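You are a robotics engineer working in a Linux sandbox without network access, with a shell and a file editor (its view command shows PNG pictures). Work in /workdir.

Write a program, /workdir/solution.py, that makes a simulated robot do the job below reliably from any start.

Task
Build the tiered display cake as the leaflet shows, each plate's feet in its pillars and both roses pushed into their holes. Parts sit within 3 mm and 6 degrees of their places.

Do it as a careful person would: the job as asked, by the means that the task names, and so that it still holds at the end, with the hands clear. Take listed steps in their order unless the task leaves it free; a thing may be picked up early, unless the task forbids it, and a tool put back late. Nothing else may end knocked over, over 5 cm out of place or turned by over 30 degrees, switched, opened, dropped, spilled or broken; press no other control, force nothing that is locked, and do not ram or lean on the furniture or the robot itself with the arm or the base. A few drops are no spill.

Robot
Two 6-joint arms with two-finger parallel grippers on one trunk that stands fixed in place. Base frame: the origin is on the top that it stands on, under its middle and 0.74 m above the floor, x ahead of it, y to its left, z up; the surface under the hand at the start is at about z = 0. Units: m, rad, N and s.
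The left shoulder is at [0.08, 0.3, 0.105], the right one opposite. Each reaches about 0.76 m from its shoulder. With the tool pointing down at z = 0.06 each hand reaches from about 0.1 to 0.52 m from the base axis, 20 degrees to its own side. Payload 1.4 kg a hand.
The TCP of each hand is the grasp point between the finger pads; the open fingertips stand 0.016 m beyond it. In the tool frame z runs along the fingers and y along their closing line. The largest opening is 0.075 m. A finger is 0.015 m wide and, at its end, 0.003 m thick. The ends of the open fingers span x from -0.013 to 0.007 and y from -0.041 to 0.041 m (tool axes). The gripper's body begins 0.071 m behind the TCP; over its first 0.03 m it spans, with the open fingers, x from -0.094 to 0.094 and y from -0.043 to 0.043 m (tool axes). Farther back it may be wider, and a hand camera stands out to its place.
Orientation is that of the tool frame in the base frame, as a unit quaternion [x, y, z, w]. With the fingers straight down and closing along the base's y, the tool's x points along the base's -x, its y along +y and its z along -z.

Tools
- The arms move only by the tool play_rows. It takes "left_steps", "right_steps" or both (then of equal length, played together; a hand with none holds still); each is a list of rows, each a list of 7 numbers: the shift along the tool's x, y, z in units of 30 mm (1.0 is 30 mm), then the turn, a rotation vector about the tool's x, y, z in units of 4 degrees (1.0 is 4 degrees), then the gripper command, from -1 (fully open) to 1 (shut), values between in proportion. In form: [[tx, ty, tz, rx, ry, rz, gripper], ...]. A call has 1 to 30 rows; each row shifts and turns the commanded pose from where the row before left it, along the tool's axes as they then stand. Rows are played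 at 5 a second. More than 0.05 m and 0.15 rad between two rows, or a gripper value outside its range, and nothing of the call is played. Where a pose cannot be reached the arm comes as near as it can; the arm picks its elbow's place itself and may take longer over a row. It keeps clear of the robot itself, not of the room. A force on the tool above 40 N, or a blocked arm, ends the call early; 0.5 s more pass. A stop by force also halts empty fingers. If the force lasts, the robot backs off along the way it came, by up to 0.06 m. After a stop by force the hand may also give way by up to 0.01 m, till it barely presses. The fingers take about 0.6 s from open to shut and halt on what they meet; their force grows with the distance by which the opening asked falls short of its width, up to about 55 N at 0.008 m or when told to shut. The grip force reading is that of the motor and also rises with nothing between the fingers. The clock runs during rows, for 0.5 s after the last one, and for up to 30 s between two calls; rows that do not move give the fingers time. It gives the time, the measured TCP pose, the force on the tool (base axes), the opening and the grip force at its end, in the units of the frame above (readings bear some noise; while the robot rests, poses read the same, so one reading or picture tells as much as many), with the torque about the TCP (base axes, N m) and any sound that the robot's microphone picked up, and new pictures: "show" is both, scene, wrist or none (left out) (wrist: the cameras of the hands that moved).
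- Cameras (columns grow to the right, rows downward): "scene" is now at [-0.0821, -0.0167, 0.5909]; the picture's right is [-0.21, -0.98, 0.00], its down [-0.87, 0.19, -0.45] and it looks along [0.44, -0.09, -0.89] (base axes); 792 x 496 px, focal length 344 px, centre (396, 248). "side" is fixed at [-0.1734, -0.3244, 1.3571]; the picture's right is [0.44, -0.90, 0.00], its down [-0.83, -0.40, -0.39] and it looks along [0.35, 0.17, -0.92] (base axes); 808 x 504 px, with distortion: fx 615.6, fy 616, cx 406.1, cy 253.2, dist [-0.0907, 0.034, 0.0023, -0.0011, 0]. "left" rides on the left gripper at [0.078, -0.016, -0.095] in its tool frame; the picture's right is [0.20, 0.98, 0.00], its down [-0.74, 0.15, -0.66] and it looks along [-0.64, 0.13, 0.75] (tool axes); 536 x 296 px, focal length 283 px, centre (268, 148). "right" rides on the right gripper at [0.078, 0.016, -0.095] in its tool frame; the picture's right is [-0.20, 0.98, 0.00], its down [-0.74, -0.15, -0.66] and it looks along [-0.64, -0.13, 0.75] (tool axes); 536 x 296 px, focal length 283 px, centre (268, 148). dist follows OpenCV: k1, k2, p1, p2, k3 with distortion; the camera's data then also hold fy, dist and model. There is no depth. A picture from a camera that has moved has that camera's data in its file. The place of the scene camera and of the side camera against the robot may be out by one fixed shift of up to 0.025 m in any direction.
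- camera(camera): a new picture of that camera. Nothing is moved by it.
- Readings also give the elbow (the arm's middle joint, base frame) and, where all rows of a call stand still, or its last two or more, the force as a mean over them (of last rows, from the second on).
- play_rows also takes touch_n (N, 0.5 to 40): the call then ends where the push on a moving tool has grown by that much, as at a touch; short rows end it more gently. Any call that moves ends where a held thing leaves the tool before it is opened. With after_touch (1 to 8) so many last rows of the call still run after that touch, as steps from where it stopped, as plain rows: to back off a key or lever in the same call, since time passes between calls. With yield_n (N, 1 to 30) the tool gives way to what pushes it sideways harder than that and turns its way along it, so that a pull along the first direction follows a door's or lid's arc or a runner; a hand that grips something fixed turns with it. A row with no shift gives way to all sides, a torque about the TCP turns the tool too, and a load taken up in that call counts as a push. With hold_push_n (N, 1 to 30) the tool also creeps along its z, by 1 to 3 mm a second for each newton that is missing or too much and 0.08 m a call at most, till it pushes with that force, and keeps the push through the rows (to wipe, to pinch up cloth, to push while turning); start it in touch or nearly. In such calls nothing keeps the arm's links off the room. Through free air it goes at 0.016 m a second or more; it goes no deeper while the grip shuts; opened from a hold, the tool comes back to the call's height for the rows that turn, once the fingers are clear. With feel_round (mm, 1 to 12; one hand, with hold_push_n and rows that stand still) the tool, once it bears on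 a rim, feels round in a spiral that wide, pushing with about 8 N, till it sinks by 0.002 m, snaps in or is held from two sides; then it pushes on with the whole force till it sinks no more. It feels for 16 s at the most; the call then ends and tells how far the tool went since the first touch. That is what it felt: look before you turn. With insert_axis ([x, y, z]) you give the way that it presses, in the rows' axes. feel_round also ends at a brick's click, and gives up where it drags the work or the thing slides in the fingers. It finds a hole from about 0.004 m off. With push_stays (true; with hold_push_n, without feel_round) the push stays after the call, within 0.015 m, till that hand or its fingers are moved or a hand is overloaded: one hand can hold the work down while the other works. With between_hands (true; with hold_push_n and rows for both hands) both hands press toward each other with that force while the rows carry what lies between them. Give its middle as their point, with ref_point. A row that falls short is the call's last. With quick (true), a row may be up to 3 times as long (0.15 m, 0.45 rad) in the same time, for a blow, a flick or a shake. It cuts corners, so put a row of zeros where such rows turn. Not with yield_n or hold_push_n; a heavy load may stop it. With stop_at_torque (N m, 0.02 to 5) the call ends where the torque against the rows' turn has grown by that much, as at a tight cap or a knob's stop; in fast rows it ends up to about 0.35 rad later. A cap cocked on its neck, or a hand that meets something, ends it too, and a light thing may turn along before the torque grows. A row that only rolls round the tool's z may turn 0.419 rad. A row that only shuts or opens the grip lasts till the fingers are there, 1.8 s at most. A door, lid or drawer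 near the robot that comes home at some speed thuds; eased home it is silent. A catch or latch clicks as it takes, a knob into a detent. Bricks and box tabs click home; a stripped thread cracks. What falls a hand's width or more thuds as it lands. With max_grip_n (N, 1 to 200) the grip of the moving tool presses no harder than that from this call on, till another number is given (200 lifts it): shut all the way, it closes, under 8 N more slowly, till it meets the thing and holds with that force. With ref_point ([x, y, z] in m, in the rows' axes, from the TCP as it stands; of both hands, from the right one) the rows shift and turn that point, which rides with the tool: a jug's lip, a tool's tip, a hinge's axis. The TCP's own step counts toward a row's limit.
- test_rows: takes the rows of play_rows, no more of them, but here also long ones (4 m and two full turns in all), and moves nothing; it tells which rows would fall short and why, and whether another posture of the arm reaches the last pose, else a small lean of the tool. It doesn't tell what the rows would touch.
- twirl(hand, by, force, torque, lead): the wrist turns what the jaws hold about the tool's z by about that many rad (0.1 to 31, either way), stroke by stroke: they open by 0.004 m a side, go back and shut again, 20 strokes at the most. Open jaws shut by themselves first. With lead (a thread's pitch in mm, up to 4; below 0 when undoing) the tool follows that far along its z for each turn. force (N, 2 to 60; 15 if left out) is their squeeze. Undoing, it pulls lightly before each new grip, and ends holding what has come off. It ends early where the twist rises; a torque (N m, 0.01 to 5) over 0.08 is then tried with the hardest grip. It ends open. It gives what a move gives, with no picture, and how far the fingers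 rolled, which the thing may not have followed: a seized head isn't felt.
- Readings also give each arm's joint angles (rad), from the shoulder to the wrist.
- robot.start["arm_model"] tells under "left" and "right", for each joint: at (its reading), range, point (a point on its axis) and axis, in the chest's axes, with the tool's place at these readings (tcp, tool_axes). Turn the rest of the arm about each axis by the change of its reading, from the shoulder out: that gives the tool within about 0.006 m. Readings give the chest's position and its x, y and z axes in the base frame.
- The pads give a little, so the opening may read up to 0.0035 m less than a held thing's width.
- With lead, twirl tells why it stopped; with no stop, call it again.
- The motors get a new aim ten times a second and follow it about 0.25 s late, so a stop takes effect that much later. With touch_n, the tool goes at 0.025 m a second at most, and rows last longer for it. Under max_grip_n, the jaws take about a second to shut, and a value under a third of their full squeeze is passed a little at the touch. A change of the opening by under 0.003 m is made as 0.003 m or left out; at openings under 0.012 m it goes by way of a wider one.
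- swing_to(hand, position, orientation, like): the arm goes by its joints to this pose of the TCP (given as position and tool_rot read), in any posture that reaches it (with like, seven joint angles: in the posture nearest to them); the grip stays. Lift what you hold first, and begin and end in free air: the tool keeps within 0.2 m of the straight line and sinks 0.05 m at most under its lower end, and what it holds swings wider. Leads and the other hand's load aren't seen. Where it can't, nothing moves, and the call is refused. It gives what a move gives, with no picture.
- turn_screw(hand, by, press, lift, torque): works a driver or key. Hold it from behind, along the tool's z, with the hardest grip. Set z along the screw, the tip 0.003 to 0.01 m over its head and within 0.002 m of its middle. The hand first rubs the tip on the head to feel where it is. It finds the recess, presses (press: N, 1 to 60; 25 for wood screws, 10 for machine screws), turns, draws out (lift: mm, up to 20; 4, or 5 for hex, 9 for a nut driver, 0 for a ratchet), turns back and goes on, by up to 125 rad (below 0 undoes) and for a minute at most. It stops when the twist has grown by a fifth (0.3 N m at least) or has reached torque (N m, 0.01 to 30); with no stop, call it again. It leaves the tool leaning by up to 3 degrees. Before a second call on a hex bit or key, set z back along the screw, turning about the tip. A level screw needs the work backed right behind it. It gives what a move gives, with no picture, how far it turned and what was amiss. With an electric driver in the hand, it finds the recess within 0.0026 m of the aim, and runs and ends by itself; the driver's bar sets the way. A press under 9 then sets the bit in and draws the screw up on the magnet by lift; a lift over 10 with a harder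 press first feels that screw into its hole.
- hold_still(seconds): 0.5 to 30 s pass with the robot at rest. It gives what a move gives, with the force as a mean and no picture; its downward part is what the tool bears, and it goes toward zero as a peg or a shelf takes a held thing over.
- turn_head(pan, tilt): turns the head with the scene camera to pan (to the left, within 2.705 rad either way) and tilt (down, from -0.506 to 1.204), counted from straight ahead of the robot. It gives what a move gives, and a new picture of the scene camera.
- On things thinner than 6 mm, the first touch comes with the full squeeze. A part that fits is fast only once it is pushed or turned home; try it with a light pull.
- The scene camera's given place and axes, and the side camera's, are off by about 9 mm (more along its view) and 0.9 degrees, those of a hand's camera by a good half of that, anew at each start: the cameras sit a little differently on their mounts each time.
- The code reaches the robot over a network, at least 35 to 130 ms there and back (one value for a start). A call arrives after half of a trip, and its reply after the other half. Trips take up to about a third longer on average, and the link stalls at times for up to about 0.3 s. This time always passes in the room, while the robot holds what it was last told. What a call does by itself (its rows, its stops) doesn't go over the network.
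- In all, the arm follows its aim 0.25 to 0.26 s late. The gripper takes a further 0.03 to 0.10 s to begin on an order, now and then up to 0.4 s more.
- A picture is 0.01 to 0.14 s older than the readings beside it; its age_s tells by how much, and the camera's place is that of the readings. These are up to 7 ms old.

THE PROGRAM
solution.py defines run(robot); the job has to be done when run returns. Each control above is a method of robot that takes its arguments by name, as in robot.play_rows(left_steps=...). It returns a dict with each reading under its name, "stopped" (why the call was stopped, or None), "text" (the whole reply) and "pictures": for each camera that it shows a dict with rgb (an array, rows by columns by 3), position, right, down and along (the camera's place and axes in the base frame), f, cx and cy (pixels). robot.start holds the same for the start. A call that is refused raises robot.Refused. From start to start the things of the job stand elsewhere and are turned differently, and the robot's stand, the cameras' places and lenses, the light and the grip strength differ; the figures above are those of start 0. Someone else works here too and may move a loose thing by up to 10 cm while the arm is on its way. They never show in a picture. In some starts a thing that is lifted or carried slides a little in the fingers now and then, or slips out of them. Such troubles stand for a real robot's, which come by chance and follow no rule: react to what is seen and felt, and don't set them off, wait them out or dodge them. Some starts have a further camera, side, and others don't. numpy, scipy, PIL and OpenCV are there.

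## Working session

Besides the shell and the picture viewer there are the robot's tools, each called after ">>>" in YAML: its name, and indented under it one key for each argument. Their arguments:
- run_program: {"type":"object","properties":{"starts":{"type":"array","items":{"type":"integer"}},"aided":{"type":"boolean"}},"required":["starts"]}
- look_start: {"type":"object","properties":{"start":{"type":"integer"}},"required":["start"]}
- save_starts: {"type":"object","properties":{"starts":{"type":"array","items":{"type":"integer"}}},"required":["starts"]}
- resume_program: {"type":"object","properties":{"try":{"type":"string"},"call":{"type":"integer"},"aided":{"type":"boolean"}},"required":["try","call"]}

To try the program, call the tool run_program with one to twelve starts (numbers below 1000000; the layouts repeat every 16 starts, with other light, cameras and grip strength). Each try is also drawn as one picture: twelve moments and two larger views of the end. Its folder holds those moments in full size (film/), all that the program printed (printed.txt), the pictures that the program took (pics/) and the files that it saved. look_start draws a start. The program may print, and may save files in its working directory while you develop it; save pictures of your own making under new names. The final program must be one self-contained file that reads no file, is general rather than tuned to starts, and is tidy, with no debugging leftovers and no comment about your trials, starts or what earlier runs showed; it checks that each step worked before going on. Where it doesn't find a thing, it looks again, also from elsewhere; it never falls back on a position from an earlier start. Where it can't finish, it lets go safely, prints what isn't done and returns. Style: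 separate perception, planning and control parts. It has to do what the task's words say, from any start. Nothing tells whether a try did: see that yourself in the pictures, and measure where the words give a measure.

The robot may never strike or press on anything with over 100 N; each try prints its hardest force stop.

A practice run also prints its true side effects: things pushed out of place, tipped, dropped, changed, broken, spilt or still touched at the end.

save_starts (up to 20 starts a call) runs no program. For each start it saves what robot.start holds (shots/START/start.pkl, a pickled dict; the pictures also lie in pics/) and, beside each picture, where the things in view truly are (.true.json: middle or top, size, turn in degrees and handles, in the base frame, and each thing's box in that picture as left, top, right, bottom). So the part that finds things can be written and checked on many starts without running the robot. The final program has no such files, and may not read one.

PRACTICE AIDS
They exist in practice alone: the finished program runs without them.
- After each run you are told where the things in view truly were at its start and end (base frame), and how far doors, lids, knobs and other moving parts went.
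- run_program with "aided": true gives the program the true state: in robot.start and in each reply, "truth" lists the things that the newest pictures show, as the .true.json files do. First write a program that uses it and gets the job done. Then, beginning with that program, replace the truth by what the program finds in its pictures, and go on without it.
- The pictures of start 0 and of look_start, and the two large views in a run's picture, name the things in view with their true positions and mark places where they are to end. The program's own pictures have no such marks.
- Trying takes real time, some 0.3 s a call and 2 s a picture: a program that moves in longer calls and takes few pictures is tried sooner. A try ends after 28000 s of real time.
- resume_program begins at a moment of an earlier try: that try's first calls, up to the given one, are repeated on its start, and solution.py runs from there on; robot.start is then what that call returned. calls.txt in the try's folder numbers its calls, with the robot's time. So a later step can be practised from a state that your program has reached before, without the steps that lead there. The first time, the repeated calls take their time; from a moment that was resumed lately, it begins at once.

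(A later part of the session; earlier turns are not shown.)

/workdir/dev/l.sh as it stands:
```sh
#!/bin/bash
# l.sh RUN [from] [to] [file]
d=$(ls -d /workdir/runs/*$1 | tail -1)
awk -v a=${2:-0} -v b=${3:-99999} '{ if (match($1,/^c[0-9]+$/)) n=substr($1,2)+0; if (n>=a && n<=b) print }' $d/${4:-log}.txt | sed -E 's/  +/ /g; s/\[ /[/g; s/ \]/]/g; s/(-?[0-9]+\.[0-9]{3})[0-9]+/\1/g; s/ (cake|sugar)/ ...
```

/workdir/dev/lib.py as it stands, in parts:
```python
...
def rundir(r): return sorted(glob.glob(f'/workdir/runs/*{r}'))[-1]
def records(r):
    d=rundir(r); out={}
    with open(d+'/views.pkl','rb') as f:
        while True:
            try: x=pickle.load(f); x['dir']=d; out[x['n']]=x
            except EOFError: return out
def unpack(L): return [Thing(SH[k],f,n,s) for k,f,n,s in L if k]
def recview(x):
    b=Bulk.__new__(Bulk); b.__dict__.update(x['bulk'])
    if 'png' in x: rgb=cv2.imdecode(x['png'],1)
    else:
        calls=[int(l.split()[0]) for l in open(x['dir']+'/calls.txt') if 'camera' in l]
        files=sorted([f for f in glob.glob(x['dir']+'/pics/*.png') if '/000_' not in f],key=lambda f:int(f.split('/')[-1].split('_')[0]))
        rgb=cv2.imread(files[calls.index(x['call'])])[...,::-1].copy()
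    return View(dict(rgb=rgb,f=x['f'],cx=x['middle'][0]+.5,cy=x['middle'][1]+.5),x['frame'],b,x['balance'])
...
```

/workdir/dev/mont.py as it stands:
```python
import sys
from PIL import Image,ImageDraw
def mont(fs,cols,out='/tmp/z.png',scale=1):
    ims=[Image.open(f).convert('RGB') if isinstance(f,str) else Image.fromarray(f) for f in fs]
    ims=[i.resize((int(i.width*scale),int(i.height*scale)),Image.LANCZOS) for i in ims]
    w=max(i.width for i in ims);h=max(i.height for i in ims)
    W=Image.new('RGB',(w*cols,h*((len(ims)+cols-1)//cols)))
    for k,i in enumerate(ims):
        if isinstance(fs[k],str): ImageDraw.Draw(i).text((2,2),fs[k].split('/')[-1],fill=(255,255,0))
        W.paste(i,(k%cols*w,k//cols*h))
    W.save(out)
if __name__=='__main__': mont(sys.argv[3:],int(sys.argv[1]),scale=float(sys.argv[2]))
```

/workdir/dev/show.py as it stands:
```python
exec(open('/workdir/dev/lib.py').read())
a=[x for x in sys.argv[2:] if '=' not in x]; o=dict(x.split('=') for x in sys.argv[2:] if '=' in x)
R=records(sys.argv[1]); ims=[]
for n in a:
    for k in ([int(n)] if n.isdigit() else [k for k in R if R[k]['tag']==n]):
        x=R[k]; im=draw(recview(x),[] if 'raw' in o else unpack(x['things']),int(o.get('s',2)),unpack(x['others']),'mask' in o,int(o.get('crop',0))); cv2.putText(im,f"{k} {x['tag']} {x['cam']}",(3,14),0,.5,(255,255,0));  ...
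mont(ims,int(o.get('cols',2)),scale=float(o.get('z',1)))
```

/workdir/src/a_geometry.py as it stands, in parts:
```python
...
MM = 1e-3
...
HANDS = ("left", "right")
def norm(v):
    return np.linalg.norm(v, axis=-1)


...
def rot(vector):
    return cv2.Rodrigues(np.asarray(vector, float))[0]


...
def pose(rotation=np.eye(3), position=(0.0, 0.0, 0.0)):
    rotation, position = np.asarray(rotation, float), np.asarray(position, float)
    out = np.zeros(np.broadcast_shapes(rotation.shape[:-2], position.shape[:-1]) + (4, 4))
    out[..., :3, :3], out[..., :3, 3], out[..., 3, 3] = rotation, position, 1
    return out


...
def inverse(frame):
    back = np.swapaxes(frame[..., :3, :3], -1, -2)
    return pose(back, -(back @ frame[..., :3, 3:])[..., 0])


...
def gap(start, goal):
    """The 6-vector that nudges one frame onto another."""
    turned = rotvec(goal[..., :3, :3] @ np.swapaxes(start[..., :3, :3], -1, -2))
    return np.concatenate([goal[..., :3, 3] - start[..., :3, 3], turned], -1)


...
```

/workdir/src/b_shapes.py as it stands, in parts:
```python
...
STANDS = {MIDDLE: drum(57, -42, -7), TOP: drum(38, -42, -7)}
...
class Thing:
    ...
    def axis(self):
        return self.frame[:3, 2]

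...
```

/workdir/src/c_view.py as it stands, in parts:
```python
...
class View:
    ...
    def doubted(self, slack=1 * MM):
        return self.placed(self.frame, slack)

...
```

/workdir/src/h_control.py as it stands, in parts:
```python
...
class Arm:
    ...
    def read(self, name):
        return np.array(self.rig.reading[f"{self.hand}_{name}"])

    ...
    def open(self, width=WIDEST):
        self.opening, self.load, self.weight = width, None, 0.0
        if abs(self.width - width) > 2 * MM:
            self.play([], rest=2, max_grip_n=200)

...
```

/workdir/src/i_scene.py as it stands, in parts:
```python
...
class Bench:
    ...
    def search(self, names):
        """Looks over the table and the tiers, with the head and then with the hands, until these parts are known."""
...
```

```bash
cd /workdir && W=175 dev/l.sh 024_start7 60 130 | grep -v -E " (anchor|cal|closing|gripped|stock) "| head -20;  W=175 dev/l.sh 024_start7 250 | grep -v -E " (anchor|cal|closing|gripped) " | head -50
```

```text
c64 calibrated [< [.309 -.051 .032] tilt .0 az 0 s .89> < [.291 -.301 .062] tilt .0 az 0 s .63> < [.456 -.305 .059] tilt .0 az 0 s .70>] 
c66 overview < [.313 -.047 .058] tilt 1.1 az 147 s .88> [< [.568 .170 .132] tilt 30.0 az 8 s .90> < [.307 .235 .008] tilt .0 az 56 s .73>] 
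c67 checkpoint 0 pink rose 
c71 located <pink rose [.246 .460 .018] tilt .0 az 145 s .61> <pink rose [.246 .459 .018] tilt .8 az 61 s .63> TRUE pink rose [.249, .461, .019] tilt 0 yaw -154.0 #31 #32
c71 pick left 2.12 .049 [.162 .286 -.944] [-.342 -. -.939 .004 . .020] 
c75 hover <pink rose [.246 .459 .018] tilt 1.8 az 58 s .35> .011 TRUE pink rose [.2, .487, .013] tilt 53 yaw -142.0 #33
c75 SETBACK it is no longer where it was 
c81 located <pink rose [.197 .485 .013] tilt 54.4 az 152 s .70> <pink rose [.197 .485 .012] tilt 54.4 az 153 s .67> TRUE pink rose [.2, .487, .013] tilt 53 yaw -142.0 #35 #36
c81 pick left 2.24 .049 [.504 -.255 -.825] [-.342 -. -.939 .004 . .020] 
c86 hover <pink rose [.197 .485 .012] tilt 55.7 az 153 s .65> .623 TRUE pink rose [.2, .487, .013] tilt 53 yaw -142.0 #37
c95 held <pink rose [.186 .491 .039] tilt 27.1 az 154 s .54> [-4.057 1.139 -13.095 12.633 24.260 .299] TRUE pink rose [.19, .492, .05] tilt 52 yaw -145.0 #38
c95 onward left 3.12 False [.127 .017 -.991] [.313 -.050 .093] 
c103 held <pink rose [.315 -.050 .113] tilt 27.6 az -171 s .55> [9.088 1.708 9.942 4.302 -27.209 .131] TRUE pink rose [.316, -.049, .113] tilt 25 yaw -117.0 #39 #40 #41
c103 onward left 1.39 False [-.120 -.323 -.938] [.310 -.047 .084] 
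c109 held <pink rose [.310 -.051 .104] tilt 1.8 az 127 s .53> [-.181 .011 .010 -1.760 -.927 .011] TRUE pink rose [.31, -.049, .104] tilt 3 yaw -59.0 #42 #43 #44
c115 held <pink rose [.309 -.051 .085] tilt .9 az 46 s .48> [.173 .108 -.078 -.731 .473 .023] TRUE pink rose [.31, -.05, .085] tilt 1 yaw -59.0 #45 #46
c115 aimed [.055 .094 1.257 .661 -.648 -.] 
c116 lowered .008 [.229 -.218 -8.125 .984 .267 -.170] 
c117 pressed 4 .007 [.118 -.189 -7.867 .383 .138 -.046] 
c118 pressed 8 .005 [.091 -.700 -5.427 -.138 .067 -.030] 
c252 check <tall pillar [.273 -.088 .082] tilt .2 az 94 s .58> [.433 .198 .208] TRUE tall pillar [.274, -.087, .083] tilt 0 yaw -37.0 #80 #81
c252 checkpoint 4 tall pillar 
c254 stock [<red rose [.405 .268 .011] tilt 54.1 az -178 s .70> <tall pillar [.42 .294 .011] tilt 90.6 az -13 s .54> <short pillar [.436 .341 .008] tilt 90.6 az 74 s .63>] #82
c256 located <tall pillar [.42 .294 .011] tilt 90.6 az -13 s .54> <tall pillar [.419 .294 .010] tilt 91.6 az -12 s .52> TRUE tall pillar [.421, .295, .011] tilt 91 yaw -104.0 
c256 pick left 6.05 .038 [.308 -.068 -.948] [-.939 . .342 .042 . -.008] 
c260 hover <tall pillar [.419 .293 .011] tilt 91.9 az -13 s .52> .526 TRUE tall pillar [.421, .295, .011] tilt 91 yaw -104.0 #85
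c267 held <tall pillar [.410 .293 .049] tilt 89.7 az -13 s .46> [-1.393 -.129 .501 -.511 -2.265 -.429] TRUE tall pillar [.413, .295, .047] tilt 91 yaw -104.0 #86
c267 onward right 10.7 True [.563 .818 -.114] [.315 -.174 .215] 
c274 held <tall pillar [.328 -.155 .211] tilt 73.0 az -152 s .43> [4.175 25.592 1.244 11.679 -3.407 28.437] TRUE tall pillar [.322, -.172, .213] tilt 67 yaw -110.0 #87 #88
c274 onward right 5.29 True [-.211 .976 -.043] [.438 .123 .204] 
c280 held <tall pillar [.439 .112 .204] tilt 106.5 az 10 s .51> [8.467 -28.465 .288 8.028 2.43 27.586] TRUE tall pillar [.44, .115, .204] tilt 107 yaw -67.0 #89 #90
c280 onward right 5.81 True [.505 .824 -.253] [.315 -.174 .216] 
c287 held <tall pillar [.323 -.170 .212] tilt 67.9 az 174 s .34> [-.784 .338 1.612 -.349 -.186 -.789] TRUE tall pillar [.324, -.167, .213] tilt 67 yaw -112.0 #91 #92
c292 held <tall pillar [.325 -.168 .211] tilt 67.5 az 173 s .40> [1.758 1.155 -1.919 -.365 .512 -.989] TRUE tall pillar [.324, -.167, .213] tilt 67 yaw -112.0 #93 #94
c306 held <tall pillar [.326 -.153 .207] tilt 63.4 az -153 s .70> [-1.987 24.819 -4.926 11.216 5.653 27.664] TRUE tall pillar [.324, -.167, .212] tilt 67 yaw -112.0 #95
c306 onward right .249 False [.479 -.149 -.864] [.259 -.014 .100] 
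c314 held <tall pillar [.271 -.013 .117] tilt 1.8 az -143 s .41> [-.057 1.624 .281 1.204 -1.708 .095] TRUE tall pillar [.257, -.013, .125] tilt 29 yaw 125.0 #96 #97
c319 held <tall pillar [.274 -.013 .096] tilt 4.0 az -107 s .54> [1.908 3.173 -2.560 3.943 -1.406 .078] TRUE tall pillar [.26, -.015, .108] tilt 31 yaw 125.0 #98 #99
c319 aimed [-2.605 -3.475 3.485 -3.774 1.173 -.] 
c324 held <tall pillar [.273 -.013 .101] tilt 2.5 az -128 s .40> [1.110 2.419 2.287 2.011 -1.683 .184] TRUE tall pillar [.258, -.015, .111] tilt 33 yaw 124.0 #100 #101
c324 aimed [-1.723 -3.462 -1.926 -1.969 1.550 -.] 
c328 held <tall pillar [.264 -.015 .101] tilt 13.2 az -9 s .48> [-11.357 1.556 2.686 1.867 13.306 -2.938] TRUE tall pillar [.257, -.017, .109] tilt 34 yaw 124.0 #102 #103
c328 aimed [15.071 -1.618 .595 -2.134 -13.048 .] 
c329 lowered .005 [-2.446 -.343 -5.158 .043 .085 .207] 
c330 pressed 2 .004 [-2.056 -.503 -4.910 .659 -.271 .327] 
c331 pressed 4 .004 [-1.911 -.079 -4.378 .660 -.278 .446] 
c332 pressed 6 .004 [-1.324 -.284 -4.216 .600 -.552 .249] 
c337 check <tall pillar [.271 -.014 .085] tilt 4.8 az 94 s .32> [.586 2.830 4.779] TRUE tall pillar [.287, -.032, .075] tilt 92 yaw -69.0 #104 #105
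c341 check <tall pillar [.272 -.017 .082] tilt 9.5 az 101 s .27> [5.399 -.228 9.508] TRUE tall pillar [.287, -.032, .075] tilt 92 yaw -69.0 #106 #107 #108
c343 check <tall pillar [.273 -.017 .080] tilt 7.3 az 104 s .26> [4.971 -1.873 7.286] TRUE tall pillar [.287, -.032, .075] tilt 92 yaw -69.0 #109 #110 #111 #112
c343 SETBACK it does not sit in its place 
c345 stock [<short pillar [.165 .106 .008] tilt 91.2 az -175 s .59> <short pillar [.197 .185 .009] tilt 91.0 az 88 s .74> <short pillar [.292 -.032 .076] tilt 91.9 az 22 s .66
c348 stock [<red rose [.401 .272 .012] tilt 54.0 az -149 s .97> <short pillar [.166 .106 .008] tilt 89.9 az -175 s .69> <short pillar [.198 .186 .008] tilt 90.3 az 88 s .74> <
c350 stock [<red rose [.405 .266 .012] tilt 54.8 az 178 s .60> <short pillar [.436 .340 .009] tilt 90.2 az 74 s .50>] #115
c352 stock [<red rose [.4 .273 .012] tilt 54.0 az -88 s .83> <short pillar [.436 .341 .008] tilt 91.2 az 74 s .59> <short pillar [.201 .185 .009] tilt 90.4 az 90 s .52>] #116
c354 stock [] #117
c356 stock [] #118
c358 stock [] #119
c362 stock [<short pillar [.147 .276 .004] tilt 90.3 az 140 s .67>] #120
c364 stock [<short pillar [.146 .275 .010] tilt 91.3 az 140 s .78> <short pillar [.199 .184 .01] tilt 90.6 az 89 s .70> <short pillar [.168 .106 .009] tilt 89.8 az -177 s .61>
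c366 stock [<short pillar [.168 .105 .009] tilt 89.8 az -176 s .65>] #122
c369 stock [] #123
c372 stock [] #124
c374 stock [<short pillar [.166 .106 .009] tilt 90.4 az -176 s .44> <short pillar [.292 -.034 .072] tilt 93.6 az 22 s .51>] #125
c376 stock [] #126
c378 stock [] #127
c378 SETBACK it is nowhere in sight 
c381 stock [<red rose [.401 .272 .012] tilt 54.0 az -149 s .97> <short pillar [.166 .106 .008] tilt 89.9 az -175 s .69> <short pillar [.198 .186 .008] tilt 90.3 az 89 s .73> <
c384 stock [<red rose [.405 .267 .012] tilt 54.0 az 180 s .80> <short pillar [.437 .341 .007] tilt 91.2 az 74 s .67>] #129
c386 stock [<red rose [.399 .273 .012] tilt 54.0 az -86 s .79>] #130
```

```bash
cd /workdir && W=185 dev/l.sh 024_start5 365 412 | grep -v -E " (anchor|cal|stock) "; W=185 dev/l.sh 024_start5 560 770 | grep -v -E " (anchor|cal|closing|stock) " | head -60
```

```text
c367 held < [.339 .167 .163] tilt 2.8 az 76 s .60> [-.108 -1.205 -.762 -2.933 .420 -1.18] TRUE middle tier [.342, .171, .165] tilt 3 yaw -18.0 #108 #109
c373 held < [.340 .169 .163] tilt 2.8 az 70 s .35> [.783 2.266 .082 .110 .288 -.014] TRUE middle tier [.342, .171, .165] tilt 3 yaw -18.0 #110 #111
c376 closing [.038 .217 -.709 -.058 .273 .208] 
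c377 gripped .003 
c381 onward left 0 False [.849 -.527 .001] [.333 -.179 .116] 
c385 held < [.314 -.244 .205] tilt 4.6 az 103 s .75> [.606 4.697 1.986 1.242 .162 -.033] TRUE middle tier [.313, -.244, .204] tilt 5 yaw .0 #112
c391 held < [.311 -.251 .147] tilt .4 az 119 s .75> [-.398 .226 .171 -.158 -.119 1.094] TRUE middle tier [.311, -.251, .145] tilt 1 yaw 1.0 #113
c391 aimed [-.005 -.377 -1.541 .392 .213 -1.146] 
c394 held < [.311 -.251 .146] tilt .5 az -134 s .76> [.374 -.042 .134 .286 -.151 .101] TRUE middle tier [.311, -.251, .144] tilt 1 yaw -1.0 #114
c394 aimed [-.248 .070 -.588 -.375 .361 .231] 
c395 lowered .005 [-1.026 .235 -4.854 .727 .213 .074] 
c396 pressed 2 .001 [-.464 .372 -1.682 -.480 .216 .265] 
c397 pressed 4 -.000 [-.605 -.017 -.466 -.740 .345 .162] 
c402 check < [.314 -.237 .138] tilt 10.4 az 93 s .69> [10.598 4.480 10.450] TRUE middle tier [.311, -.235, .141] tilt 10 yaw .0 #115
c406 check < [.313 -.239 .140] tilt 3.8 az 106 s .30> [10.746 5.869 6.831] TRUE middle tier [.306, -.243, .142] tilt 9 yaw 3.0 #116 #117
c411 check < [.313 -.244 .138] tilt 4.5 az 98 s .40> [5.649 3.818 5.163] TRUE middle tier [.312, -.245, .138] tilt 5 yaw 3.0 #118 #119 #120
c411 SETBACK it does not sit in its place 
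c562 held <short pillar [.288 -.229 .19] tilt .6 az -109 s .36> [-.580 .393 -.763 .568 -.385 -.000] TRUE short pillar [.288, -.23, .19] tilt 2 yaw -160.0 #153 #154
c562 aimed [.542 -.532 2.544 -.548 .184 -.] 
c563 lowered -4.96e-05 [.687 .302 .054 .011 .157 -.075] 
c568 check <short pillar [.290 -.231 .175] tilt .7 az -23 s .59> [1.868 -.091 .682] TRUE short pillar [.288, -.23, .176] tilt 0 yaw -161.0 #155 #156
c568 checkpoint 8 short pillar 
c574 located <short pillar [.413 .012 .008] tilt 91.6 az -95 s .63> <short pillar [.414 .012 .007] tilt 91.1 az -94 s .61> TRUE short pillar [.413, .014, .009] tilt 91 yaw -5.0 #158 #15
c574 pick right 1.69 .034 [.039 .514 -.856] [.866 -. -.5 -.030 . .026] 
c582 hover <short pillar [.413 .013 .008] tilt 92.0 az -94 s .62> .692 TRUE short pillar [.413, .014, .009] tilt 91 yaw -5.0 #160
c586 gripped .016 
c588 held <short pillar [.415 .008 .026] tilt 64.7 az -97 s .79> [3.426 4.385 -20.079 -26.031 1.149 -2.985] TRUE short pillar [.412, .003, .04] tilt 90 yaw -5.0 #161
c588 onward left 4.71 True [.235 -.641 -.729] [.219 .059 .129] 
c594 held <short pillar [.225 .052 .124] tilt 35.2 az -55 s .47> [4.582 -2.864 2.479 -1.792 -2.591 -.991] TRUE short pillar [.231, .046, .125] tilt 13 yaw -146.0 #162 #163
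c594 onward right 4.54 False [.447 -.400 -.799] [.329 -.269 .208] 
c600 held <short pillar [.336 -.269 .205] tilt 2.4 az -104 s .48> [2.409 3.323 -5.460 2.045 -.083 -.025] TRUE short pillar [.325, -.266, .218] tilt 22 yaw 50.0 #164 #165
c600 onward right 3.93 False [.428 .446 -.785] [.330 -.28 .214] 
c606 held <short pillar [.335 -.273 .210] tilt 1.1 az 22 s .43> [1.381 .656 -.725 -.160 1.035 -.043] TRUE short pillar [.329, -.282, .223] tilt 21 yaw 140.0 #166 #167
c612 held <short pillar [.334 -.271 .192] tilt 4.9 az -138 s .42> [2.105 1.970 -.133 2.978 -3.718 .210] TRUE short pillar [.327, -.282, .205] tilt 20 yaw 140.0 #168 #169
c612 aimed [-2.795 -3.006 .402 -3.280 3.649 -.] 
c618 held <short pillar [.333 -.273 .193] tilt .4 az 104 s .39> [.026 -.302 -.418 -.291 .114 -.013] TRUE short pillar [.327, -.283, .207] tilt 25 yaw 141.0 #170 #171
c618 aimed [-.090 .625 -1.065 .405 .1 .] 
c619 lowered -.001 [.048 .574 1.081 -.049 -.108 .067] 
c624 check <short pillar [.333 -.270 .173] tilt 3.6 az 84 s .28> [1.868 -1.953 3.578] TRUE short pillar [.331, -.272, .171] tilt 92 yaw 148.0 #172 #173
c628 check <short pillar [.332 -.273 .172] tilt 10.8 az 64 s .17> [3.720 -2.507 10.840] TRUE short pillar [.331, -.272, .171] tilt 92 yaw 148.0 #174 #175 #176
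c630 check <short pillar [.332 -.273 .173] tilt 9.7 az 59 s .16> [3.178 -2.243 9.744] TRUE short pillar [.331, -.272, .171] tilt 92 yaw 148.0 #177 #178 #179 #180
c630 SETBACK it does not sit in its place 
c640 located <short pillar [.332 -.272 .169] tilt 91.6 az 58 s .75> <short pillar [.332 -.272 .169] tilt 93.6 az 57 s .66> TRUE short pillar [.331, -.272, .171] tilt 92 yaw 148.0 #183 #
c640 pick right 7.6 .034 [.320 .500 -.804] [.766 -. .642 -.015 . -.003] 
c645 hover <short pillar [.332 -.273 .170] tilt 94.5 az 57 s .71> .802 TRUE short pillar [.331, -.272, .171] tilt 92 yaw 148.0 #185
c650 gripped .016 
c652 held <short pillar [.329 -.278 .185] tilt 80.0 az 70 s .49> [4.951 4.31 -23.494 11.873 -8.599 11.738] TRUE short pillar [.324, -.281, .206] tilt 91 yaw 153.0 #186
c652 onward left 4.07 True [-.255 -.808 -.531] [.359 .033 .086] 
c660 held <short pillar [.354 .011 .099] tilt 135.7 az 81 s .23> [-1.159 -1.434 .572 1.72 -.427 -.277] TRUE short pillar [.335, .013, .096] tilt 128 yaw -58.0 #187 #188
c660 SETBACK the pictures do not show how it lies in the hand 
c660 onward left 4.07 True [-.255 -.808 -.531] [.359 .033 .086] 
c666 held <short pillar [.355 .013 .096] tilt 136.9 az 80 s .24> [-.445 .734 -.661 .576 -.721 -.803] TRUE short pillar [.335, .013, .095] tilt 128 yaw -58.0 #189 #190
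c666 SETBACK the pictures do not show how it lies in the hand 
c680 located <short pillar [.113 .026 .010] tilt 90.4 az 162 s .63> <short pillar [.112 .025 .008] tilt 92.1 az 162 s .74> TRUE short pillar [.112, .029, .009] tilt 92 yaw 71.0 #192 #19
c680 pick right 4.53 .034 [-.131 .042 -.990] [.984 -. .173 -.019 . .005] 
c686 hover <short pillar [.112 .025 .009] tilt 92.8 az 162 s .73> .713 TRUE short pillar [.112, .029, .009] tilt 92 yaw 71.0 #194
c693 gripped .012 
c695 held <short pillar [.116 .024 .044] tilt 85.7 az 163 s .67> [3.044 -1.457 -2.978 1.901 6.046 .856] TRUE short pillar [.115, .028, .047] tilt 84 yaw 74.0 #195
c695 onward left 11.8 True [.701 -.246 -.669] [.402 .142 .131] 
c704 held <short pillar [.425 .136 .116] tilt 54.9 az 170 s .57> [-.901 -.176 1.433 .567 .625 .623] TRUE short pillar [.426, .136, .118] tilt 54 yaw 47.0 #196 #197
c708 held <short pillar [.428 .133 .117] tilt 54.8 az 170 s .54> [2.300 -2.313 1.081 -.199 .112 -.305] TRUE short pillar [.426, .136, .118] tilt 54 yaw 47.0 #198 #199
c717 gripped .016 
c720 held <short pillar [.427 .134 .117] tilt 53.0 az 171 s .50> [-.132 .609 -.074 1.050 1.589 1.039] TRUE short pillar [.428, .135, .117] tilt 54 yaw 47.0 #200
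c720 onward right 11.5 True [-.000 .957 -.289] [.372 .184 .109] 
c729 held <short pillar [.373 .189 .107] tilt 74.7 az 128 s .44> [-.610 .255 .758 -.422 -.228 -.240] TRUE short pillar [.375, .189, .108] tilt 74 yaw -129.0 #201 #202
c736 held <short pillar [.379 .179 .104] tilt 91.3 az 107 s .41> [2.392 -12.682 .269 -16.419 -4.656 -20.868] TRUE short pillar [.374, .189, .108] tilt 74 yaw -129.0 #203 #204
c736 onward right 4.52 True [.857 .5 -.119] [.362 .022 .101] 
c744 held <short pillar [.369 .024 .099] tilt 104.6 az 121 s .27> [-.716 .376 -.125 -.222 -.170 -.118] TRUE short pillar [.366, .036, .102] tilt 83 yaw 7.0 #205 #206
c751 held <short pillar [.369 .024 .101] tilt 101.6 az 119 s .28> [-.032 -.766 1.069 2.814 1.068 -1.987] TRUE short pillar [.366, .036, .102] tilt 83 yaw 7.0 #207 #208
c755 gripped .018 
c758 held <short pillar [.367 .020 .099] tilt 97.6 az 125 s .24> [-.994 -2.595 -1.708 2.743 2.835 5.125] TRUE short pillar [.365, .038, .1] tilt 96 yaw 28.0 #209
c758 onward right 0 False [.760 .649 -.005] [.327 -.278 .178] 
c768 held <short pillar [.336 -.271 .212] tilt 5.7 az 136 s .24> [3.694 .205 2.846 -3.880 -4.235 -.031] TRUE short pillar [.334, -.271, .225] tilt 9 yaw -12.0 #210 #211
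c768 SETBACK the pictures do not show how it lies in the hand 
c769 onward right 0 False [.760 .649 -.005] [.327 -.278 .178] 
```

```bash
cd /workdir && cat dev/lib.py; python3 - <<'E'
exec(open('/workdir/dev/lib.py').read())
R=records('024_start5'); print(R[186]['truth'][:2])
E
```

```text
import glob,pickle,sys,time,json
sys.path.insert(0,'/workdir/dev')
for _f in sorted(glob.glob('/workdir/src/*.py')): exec(compile(open(_f).read(),_f,'exec'))
np.set_printoptions(precision=3,suppress=True,linewidth=200)
from mont import mont
def draw(view,things,s=2,others=(),mask=False,crop=None):
    im=cv2.resize(view.rgb,None,fx=s,fy=s,interpolation=cv2.INTER_CUBIC)
    if mask:
        v,u=np.mgrid[0:view.size[1]:2,0:view.size[0]:2]; h=view.bulk.hides(view.eye,view.eye+view.rays(np.c_[u.ravel(),v.ravel()])*2).reshape(u.shape)
        for c in cv2.findContours(h.astype('uint8'),cv2.RETR_LIST,cv2.CHAIN_APPROX_SIMPLE)[0]: cv2.polylines(im,[c*2*s],True,(255,0,255))
    for t in things:
        o=Outline(t,view,[x for x in list(things)+list(others) if x is not t])
        if not len(o.points): continue
        m,p=o.measure(2)
        for px,q in zip(o.pixels,p*np.exp(-.5*m*m)): cv2.circle(im,tuple(np.rint(((px+.5)*s-.5)*16).astype(int)),12,(0,0,255) if q>.3 else (255,0,0),-1,cv2.LINE_AA,4)
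        cv2.putText(im,f'{t.name} {t.score:.2f}',tuple((view.project(t.centre)*s+[10,10]).astype(int)),0,.45,(0,255,255))
    if crop:
        c=(view.project(things[0].centre)*s); im=cv2.getRectSubPix(im,(crop*s,crop*s),tuple(map(float,np.rint(c)+.5)))
    return im
def picframe(p): return pose(Rotation.from_matrix(np.c_[p['right'],p['down'],p['along']]).as_matrix(),p['position'])
ARMS={h:ArmModel(h) for h in HANDS}
def logview(l,C=None):
    o=l['last']; v=View(l['pic'],picframe(l['pic']),None)
    A={h:ArmModel(h) for h in HANDS}
    if C is not None:
        A[l['cam']].base=C@inverse(v.frame)@A[l['cam']].base; v.frame=C
    v.bulk=Bulk([(A[h],A[h].joints(o[h+'_joint angles']),o[h+'_width']) for h in HANDS]); return v
def bundle(pairs,fixed={},pose_sig=(.01,.1),others=lambda t,v:()):
    """pairs: (thing, view). Solves dr,dz per circle. fixed: {(r,z):(fix_r,fix_z)}"""
    keys={};blocks=[]
    for t,v in pairs:
        o=Outline(t,v,others(t,v)); 
        if len(o.points)<12: continue
        m,p=o.measure(3); P=apply(inverse(t.frame),o.points); sh=t.shape
        d=np.abs(norm(P[:,None,:2]-sh.origins[:,:2])-sh.start)+np.abs(P[:,None,2]-sh.origins[:,2]); c=d.argmin(1); ok=d.min(1)<1e-6
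        loc=(o.points-v.eye)@v.frame[:3,:3]; sl=v.focal*np.c_[o.normals,-(o.normals*loc[:,:2]).sum(1)/loc[:,2]]/loc[:,2:]@v.frame[:3,:3].T
        A=np.c_[sl,np.cross(o.points-t.frame[:3,3],sl)]; B=np.zeros((len(A),80)); sl=sl@t.frame[:3,:3]
        for i in np.where(ok)[0]:
            og=sh.origins[c[i]]; k=(round(sh.start[c[i]]*1e3,1),round(og[2]*1e3,1)); j=keys.setdefault(k,len(keys))
            B[i,2+2*j]=sl[i]@unit((P[i]-og)*[1,1,0])*MM; B[i,3+2*j]=sl[i,2]*MM; B[i,int(og[2]<0)]=sl[i]@(np.sign(og)*[1,1,0])*MM
        blocks.append((A[ok],B[ok],m[ok],p[ok]))
    left=[b[2] for b in blocks]
    for sc in (2,1,.7,.7):
        H=np.eye(80)*.05; g=np.zeros(80)
        for k,f in fixed.items():
            for a in (0,1):
                if f[a] and k in keys: H[2+2*keys[k]+a,2+2*keys[k]+a]=1e9
        S=[]
        for (A,B,m,p),l in zip(blocks,left):
            w=p/(1+(l/sc)**2); Ai=np.linalg.inv(A.T@(w[:,None]*A)+np.diag(np.repeat(1/np.array(pose_sig)**2,3))); AB=A.T@(w[:,None]*B)
            H+=B.T@(w[:,None]*B)-AB.T@Ai@AB; g+=B.T@(w*m)-AB.T@Ai@A.T@(w*m); S.append((w,Ai))
        x=np.linalg.solve(H,g); left=[m-B@x-A@Ai@A.T@(w*(m-B@x)) for (A,B,m,p),(w,Ai) in zip(blocks,S)]
    sd=np.sqrt(np.diag(np.linalg.inv(H))); Ball=np.concatenate([b[1] for b in blocks]); l=np.concatenate(left); p=np.concatenate([b[3] for b in blocks])
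    print('views',len(blocks),'holes %+.2f±%.2f feet %+.2f±%.2f'%(x[0],sd[0],x[1],sd[1]))
    for k,j in sorted(keys.items(),key=lambda a:a[0][::-1]):
        s=Ball[:,2+2*j]!=0; print('  (%5.1f,%5.1f) -> r %.2f±%.2f z %.2f±%.2f  n %d plain %.2f med %.2f'%(*k,k[0]+x[2+2*j],sd[2+2*j],k[1]+x[3+2*j],sd[3+2*j],s.sum(),p[s].mean(),np.median(abs(l[s]))))
def truth_of(s):
    T=[]
    for f in glob.glob(f'/workdir/shots/{s%16}/pics/*.true.json'):
        for t in json.load(open(f))['things']:
            if not any(t['centre']==u['centre'] for u in T): T.append(t)
    return T
SH={k:v for k,v in list(globals().items()) if isinstance(v,Shape)}|{'S0':STANDS[MIDDLE],'S1':STANDS[TOP],'B0':BRACKETS[MIDDLE],'B1':BRACKETS[TOP],'B2':BRACKETS[RACK]}
def note(*a,**k): pass
def true_near(p): return ''
def rundir(r): return sorted(glob.glob(f'/workdir/runs/*{r}'))[-1]
def records(r):
    d=rundir(r); out={}
    with open(d+'/views.pkl','rb') as f:
        while True:
            try: x=pickle.load(f); x['dir']=d; out[x['n']]=x
            except EOFError: return out
def unpack(L): return [Thing(SH[k],f,n,s) for k,f,n,s in L if k]
def recview(x):
    b=Bulk.__new__(Bulk); b.__dict__.update(x['bulk'])
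    if 'png' in x: rgb=cv2.imdecode(x['png'],1)
    else:
        calls=[int(l.split()[0]) for l in open(x['dir']+'/calls.txt') if 'camera' in l]
        files=sorted([f for f in glob.glob(x['dir']+'/pics/*.png') if '/000_' not in f],key=lambda f:int(f.split('/')[-1].split('_')[0]))
        rgb=cv2.imread(files[calls.index(x['call'])])[...,::-1].copy()
    return View(dict(rgb=rgb,f=x['f'],cx=x['middle'][0]+.5,cy=x['middle'][1]+.5),x['frame'],b,x['balance'])
def layout(s):
    T=truth_of(s); th={}; loose=[]
    for t in T:
        c=np.array(t['centre']); n=t['name']
        if 'tier' in n:
            sh={'b':BOTTOM,'m':MIDDLE,'t':TOP}[n[0]]; th[sh]=Thing(sh,shift([c[0],c[1],0 if sh is BOTTOM else STAND_HEIGHT]),n)
            if sh in STANDS: th[STANDS[sh]]=Thing(STANDS[sh],th[sh].frame)
        elif n=='leaflet':
            f=pose(turn(2,(t['yaw']+90)*DEG)@turn(1,LEAFLET_LEAN),c); th[LEAFLET]=Thing(LEAFLET,shift([-.022,0,0])@f@shift(-LEAFLET.middle))
        elif 'pillar' in n or 'rose' in n:
            sh=ROSE if 'rose' in n else TALL if 'tall' in n else SHORT; ti=t['tilt']*DEG
            loose.append(Thing(sh,axis_frame(ring(np.sin(ti),np.cos(ti),(t['yaw']-90)*DEG),c)@shift(-sh.middle),n.replace('sugar ','')))
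    th[RACK]=Thing(RACK,shift(th[BOTTOM].frame[:3,3]+[0,.285,0]))
    th[BRACKETS[RACK]]=Thing(BRACKETS[RACK],th[RACK].frame)
    return th,loose
class _U(pickle.Unpickler):
    def persistent_load(s,k): return None if k in('*robot','*none') else np.zeros((296,536,3),'uint8') if k=='*pic' else SH.get(k) or globals()[k]
def state(r,n=0): return _U(open(sorted(glob.glob(rundir(r)+'/state_*.pkl'))[n],'rb')).load()[1]
[{'name': 'middle cake tier', 'centre': [0.31, -0.251, 0.135], 'size': [0.156, 0.156, 0.055], 'yaw': 0.0, 'tilt': 0, 'foot_top_z': [0.107, 0.162]}, {'name': 'top cake tier', 'centre': [0.455, -0.505, 0.06], 'size': [0.11, 0.11, 0.049], 'yaw': -90.0, 'tilt': 0, 'foot_top_z': [0.035, 0.084]}]
```

```bash
cd /workdir && W=200 dev/l.sh 024_start5 380 412 trace; W=185 dev/l.sh 024_start5 411 450 | grep -v -E " (anchor|cal|stock) "; python3 dev/show.py 024_start5 112 115 117 120 s=1 cols=2
```

```text
c380 right open [409.2 143.4 148.2] lead [-1.7 1.5 2.7 -.4 -.5 .2] q [39. 34. 110. -51. 32. 88.] [.3 -.5 -.2 1. -.1 -.7] F [.1 .3 .2] w .017
c381 right glide [439.3 132.3 143.3] lead [2.1 1. 8.7 .9 -.9 .3] q [35. 37. 105. -47. 36. 86.] [-.1 -. -1. -.4 .5 .2] F [-3.9 -1.5 2.3] w .017
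c382 right travel [281.7 -388.4 268.3] lead [-1.1 -1.9 6. -.5 -.8 .1] q [-24. -30. 101. 64. 5. -5.] [-.8 -.2 -.9 .2 .6 -.7] F [.3 1.2 -1.2] w .017
c384 left travel [335.6 -178.9 179.3] lead [-2.7 . 26.9 -5. -1.4 .1] q [-66. 27. 123. -65. 34. -91.] [-.4 -.9 -.8 -2.9 .6 -.9] F [1.2 -.7 -1.8] w .003
c386 left glide [333. -183.3 133.] lead [-3.2 -.6 25.9 -5.1 -1.3 -.1] q [-67. 33. 123. -69. 35. -90.] [-.5 -1. -.3 -3.3 .4 -1.] F [.1 .4 -1.1] w .003
c387 left glide [331.3 -183.5 125.] lead [-2.5 -.6 25.7 -5.2 -1.2 -.3] q [-67. 34. 124. -69. 35. -90.] [-.3 -1. -.3 -3.4 . -1.1] F [.9 .5 -.3] w .003
c388 left settle [331.2 -184.1 122.3] lead [.8 -.4 27.8 -5.3 -1.2 -.1] q [-67. 34. 124. -69. 35. -90.] [.1 -1.2 -.6 -2.8 -.1 -1.2] F [-.1 .8 -.4] w .003
c389 left settle [331.7 -183.7 120.2] lead [1.2 .1 35. -6.4 -1.7 .] q [-67. 34. 124. -68. 35. -90.] [.1 -1.6 -.7 -3.5 -. -1.2] F [-.3 -.8 -3.1] w .003
c390 left settle [332.7 -183.4 124.8] lead [1.3 .9 33.7 -6.2 -1.6 .3] q [-67. 34. 124. -69. 35. -90.] [.1 -1.6 -.7 -3.4 .3 -1.2] F [-.4 .2 -3.2] w .003
c392 left glide [333.4 -184.4 125.] lead [.9 -.1 32.8 -5.8 -1.7 -.3] q [-66. 34. 124. -69. 33. -90.] [.2 -1.5 -.7 -3.3 -.5 -1.] F [-.1 .7 -2.4] w .003
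c393 left settle [334.3 -184.4 124.3] lead [.9 -.4 27.8 -5.2 -1.5 .] q [-66. 34. 124. -69. 33. -90.] [.1 -1. -.7 -3.2 -. -.9] F [-.6 .7 -1.3] w .003
c395 left glide [334.8 -184.5 117.] lead [-.9 .6 26.1 -5.6 -1.4 .3] q [-66. 36. 124. -71. 33. -90.] [-.2 -.7 -.3 -4. .6 -1.1] F [. .8 -.2] w .003
c396 left press [334.2 -184.6 113.8] lead [.1 .6 5.5 -.7 -.3 .3] q [-66. 36. 124. -70. 33. -90.] [-.1 -.5 . -.4 .4 -.] F [-.9 -.7 -1.1] w .003
c397 left press [334.4 -184.2 112.6] lead [-1. 2.6 -23. 4.5 1.1 .2] q [-66. 36. 124. -70. 33. -90.] [-.1 .9 .6 2.5 .3 1.] F [.6 -1. 2.6] w .003
c398 left press [334.1 -184.4 112.9] lead [.1 2.1 -17.9 3.9 .6 .2] q [-66. 36. 124. -71. 33. -89.] [.1 .6 .4 2.2 .1 1.2] F [-.7 -.4 1.9] w .003
c399 left bear [334.1 -184.5 112.9] lead [-. 2. -16.6 3.8 .4 .1] q [-66. 36. 124. -71. 33. -89.] [.1 .5 .4 2. . 1.4] F [-.5 .3 1.8] w .003
c400 left open [333.5 -185. 108.6] lead [.5 2.5 -12.3 2.4 .7 .4] q [-66. 36. 124. -70. 32. -88.] [. .3 .4 1.5 .4 .4] F [-.4 -.2 .8] w .017
c401 left glide [337.2 -162.1 102.6] lead [4.9 7.3 -8.1 1.8 .7 1.4] q [-63. 34. 129. -73. 29. -89.] [.6 -.3 .8 1.4 .8 .2] F [-.3 -1.6 -.4] w .017
c404 left travel [348.2 -194.8 176.8] lead [-15.8 5. -19.9 3.5 3.5 -.9] q [-58. 35. 57. 49. -22. 88.] [-.8 .8 .6 3.2 -1. -.6] F [-.5 1.5 1.8] w .017
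c405 left open [353.3 -200.3 193.7] lead [-20.9 10.5 -36.8 6. 6. -.7] q [-58. 35. 56. 47. -21. 89.] [-.8 1.4 1.6 4.7 -1.4 -1.4] F [1.6 1.1 5.] w .074
c408 left travel [282.7 389.7 272.2] lead [-2.2 .6 2.1 .2 -.5 .3] q [25. -30. 100. 64. -5. 6.] [.4 -.6 . . -.1 .1] F [-.1 .4 .9] w .074
c409 right travel [269.5 -306.7 194.8] lead [-.1 1.2 1.7 -.1 -.4 .6] q [8. -32. 115. 75. 3. -87.] [.4 -.3 -.1 . -.1 -.2] F [-.4 -.2 .4] w .017
c410 right open [267.9 -306. 193.] lead [1.5 .5 3.5 .1 -.6 .4] q [8. -32. 115. 75. 3. -86.] [-. . -.6 .1 .1 -.4] F [.7 . .8] w .074
c412 right travel [278.4 -390.9 268.3] lead [2.1 .6 6. -.2 -1.4 -.1] q [-25. -30. 101. 65. 5. -6.] [.2 -.3 -.6 -.5 .1 .5] F [. .5 -1.3] w .074
c411 check < [.313 -.244 .138] tilt 4.5 az 98 s .40> [5.649 3.818 5.163] TRUE middle tier [.312, -.245, .138] tilt 5 yaw 3.0 #118 #119 #120
c411 SETBACK it does not sit in its place 
c414 tier located < [.314 -.247 .138] tilt 4.7 az 97 s .83> TRUE middle tier [.312, -.245, .138] tilt 5 yaw 3.0 #121
c414 pick left 5.15 .02 [-.147 -.986 .078] [-. -1. . .074 .002 .] 
c421 hover < [.314 -.246 .139] tilt 5.3 az 96 s .77> .703 TRUE middle tier [.312, -.245, .138] tilt 5 yaw 3.0 #123
c428 closing [.137 .218 -.142 .015 .394 -.067] 
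c429 gripped .003 
c432 onward left 0 False [-.197 -.980 -.000] [.384 -.266 .115] 
c438 held < [.311 -.249 .169] tilt .6 az -170 s .80> [-.044 .619 .495 .000 -.83 .371] TRUE middle tier [.31, -.248, .169] tilt 1 yaw .0 #124 #125
c447 held < [.310 -.252 .146] tilt .7 az 153 s .76> [-.304 .053 -.792 .086 -.335 -.202] TRUE middle tier [.31, -.251, .146] tilt 0 yaw .0 #126
c447 aimed [.506 .853 -.458 .298 .598 .085] 
c448 lowered .000 [.531 -.358 -.204 -.102 -.171 -.042] 
```

View /tmp/z.png

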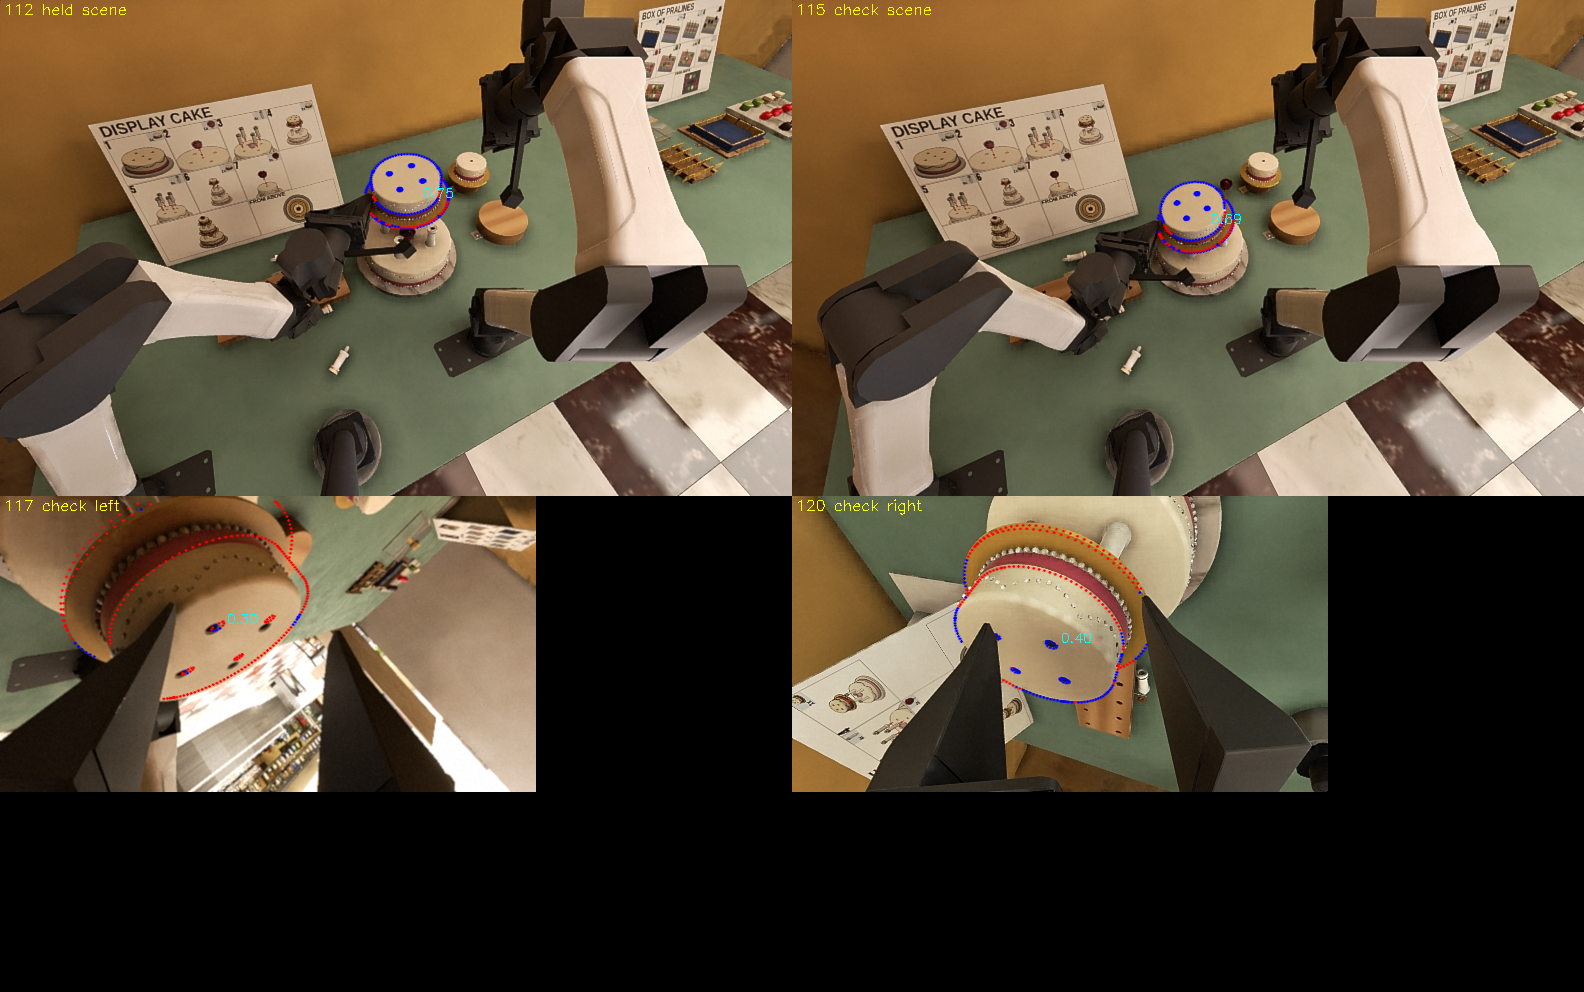

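```bash
cd /workdir && cat > dev/heldset.py <<'E'
exec(open('/workdir/dev/lib.py').read())
import re
def held_cases(run):
    R=records(run); out=[]
    for l in open(rundir(run)+'/log.txt'):
        if ' held <' not in l: continue
        ns=list(map(int,re.findall(r'#(\d+)',l))); x=R[ns[0]]; seen=unpack(x['things'])[0]
        g=np.array(re.search(r'> \[([^\]]*)\]',l).group(1).split(),float)/([1e3]*3+[57.3]*3)
        prior=replace(seen,frame=pose(rot(-g[3:])@seen.frame[:3,:3],seen.frame[:3,3]-g[:3]))
        m=re.search(r'TRUE .* \[([^\]]*)\] tilt (\S+) yaw (\S+)',l)
        if not m: continue
        tc=np.array(m.group(1).split(','),float); tt=float(m.group(2))
        tools=[inverse(h[0]) for h in x['bulk']['hands']]
        k=int(np.argmin([norm(t[:3,3]-seen.centre)+ (w>.03 and seen.shape in STANDS) for t,w in zip(tools,x['widths'])]))
        out.append(dict(run=run,call=l.split()[0],recs=[R[n] for n in ns],seen=seen,prior=prior,tc=tc,tt=tt,tool=tools[k],width=x['widths'][k],hand=HANDS[k],others=unpack(x['others'])))
    off=np.median([c['seen'].centre-c['tc'] for c in out],0)
    for c in out: c['tc']=c['tc']+off
    return out
def err(c,t): return norm(t.centre-c['tc'])*1e3, abs(np.degrees(np.arccos(np.clip(t.axis[2],-1,1)))-c['tt'])
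def good(c,t): e=err(c,t); return e[0]<5.5 and e[1]<6
def views_of(c): return [recview(x).doubted(.5*MM) if len(c['recs'])>1 else recview(x) for x in c['recs']]
E
cat > /tmp/t2.py <<'E'
exec(open('/workdir/dev/heldset.py').read())
for run in ['024_start1','024_start3','024_start5','024_start7']:
    C=held_cases(run)
    print(run,len(C),Counter((good(c,c['prior']),good(c,c['seen'])) for c in C))
    for c in C:
        if not good(c,c['prior']) and good(c,c['seen']):
            g=gap(inverse(c['tool'])@c['prior'].frame,inverse(c['tool'])@c['seen'].frame)
            print('  ',c['call'],c['seen'].name,(c['seen'].centre-c['prior'].centre)@c['tool'][:3,:3]*1e3,g[3:]*57.3,'down',-c['tool'][2,:3])
E
python3 /tmp/t2.py
```

```text
024_start1 59 Counter({(np.True_, np.True_): 44, (np.True_, np.False_): 6, (np.False_, np.True_): 6, (np.False_, np.False_): 3})
   c541 short pillar [-4.029 -2.062 -8.699] [  2.157 -22.769   2.278] down [-0.659  0.178  0.731]
   c653 short pillar [-3.808 -2.231 -9.84 ] [  1.186 -21.321   1.326] down [-0.681  0.152  0.717]
   c666 short pillar [ -1.826  -2.468 -10.867] [  1.772 -18.894   1.771] down [-0.641  0.373  0.671]
   c680 short pillar [ -0.107  -3.157 -13.264] [  1.978 -19.486   1.99 ] down [-0.628  0.375  0.682]
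   c698 short pillar [ -1.803  -2.499 -10.684] [  1.65  -19.422   1.72 ] down [-0.639  0.361  0.679]
   c715 short pillar [ -0.82   -3.096 -12.015] [  2.042 -17.489   1.952] down [-0.632  0.373  0.679]
024_start3 50 Counter({(np.True_, np.True_): 47, (np.False_, np.True_): 2, (np.True_, np.False_): 1})
   c323  [-0.753  0.107 16.506] [ 2.772 -0.1   -0.238] down [-0.001 -0.999  0.05 ]
   c347  [6.403 0.952 0.314] [-0.085  0.43  -0.685] down [ 0.013 -1.    -0.006]
024_start5 75 Counter({(np.True_, np.True_): 48, (np.False_, np.False_): 17, (np.True_, np.False_): 6, (np.False_, np.True_): 4})
   c126 pink rose [-7.739  0.517  9.551] [-2.53  -4.217 -0.756] down [0.84  0.526 0.136]
   c154 pink rose [-0.501  0.099  0.992] [-4.224 -2.744  0.578] down [ 0.148 -0.004  0.989]
   c248 tall pillar [ 2.942  0.164 -4.697] [-0.083 -0.924 -0.026] down [-0.31   0.003  0.951]
   c695 short pillar [-3.544 -0.665  1.018] [ 0.142  6.338 -0.846] down [-0.135  0.     0.991]
024_start7 23 Counter({(np.True_, np.True_): 14, (np.False_, np.False_): 4, (np.True_, np.False_): 3, (np.False_, np.True_): 2})
   c103 pink rose [ 7.74  -0.034 -8.352] [-0.699 27.539 -0.031] down [-0.13  -0.007  0.992]
   c280 tall pillar [ 2.067  0.299 21.203] [  0.425 -28.823   0.685] down [-0.297  0.954  0.047]
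```

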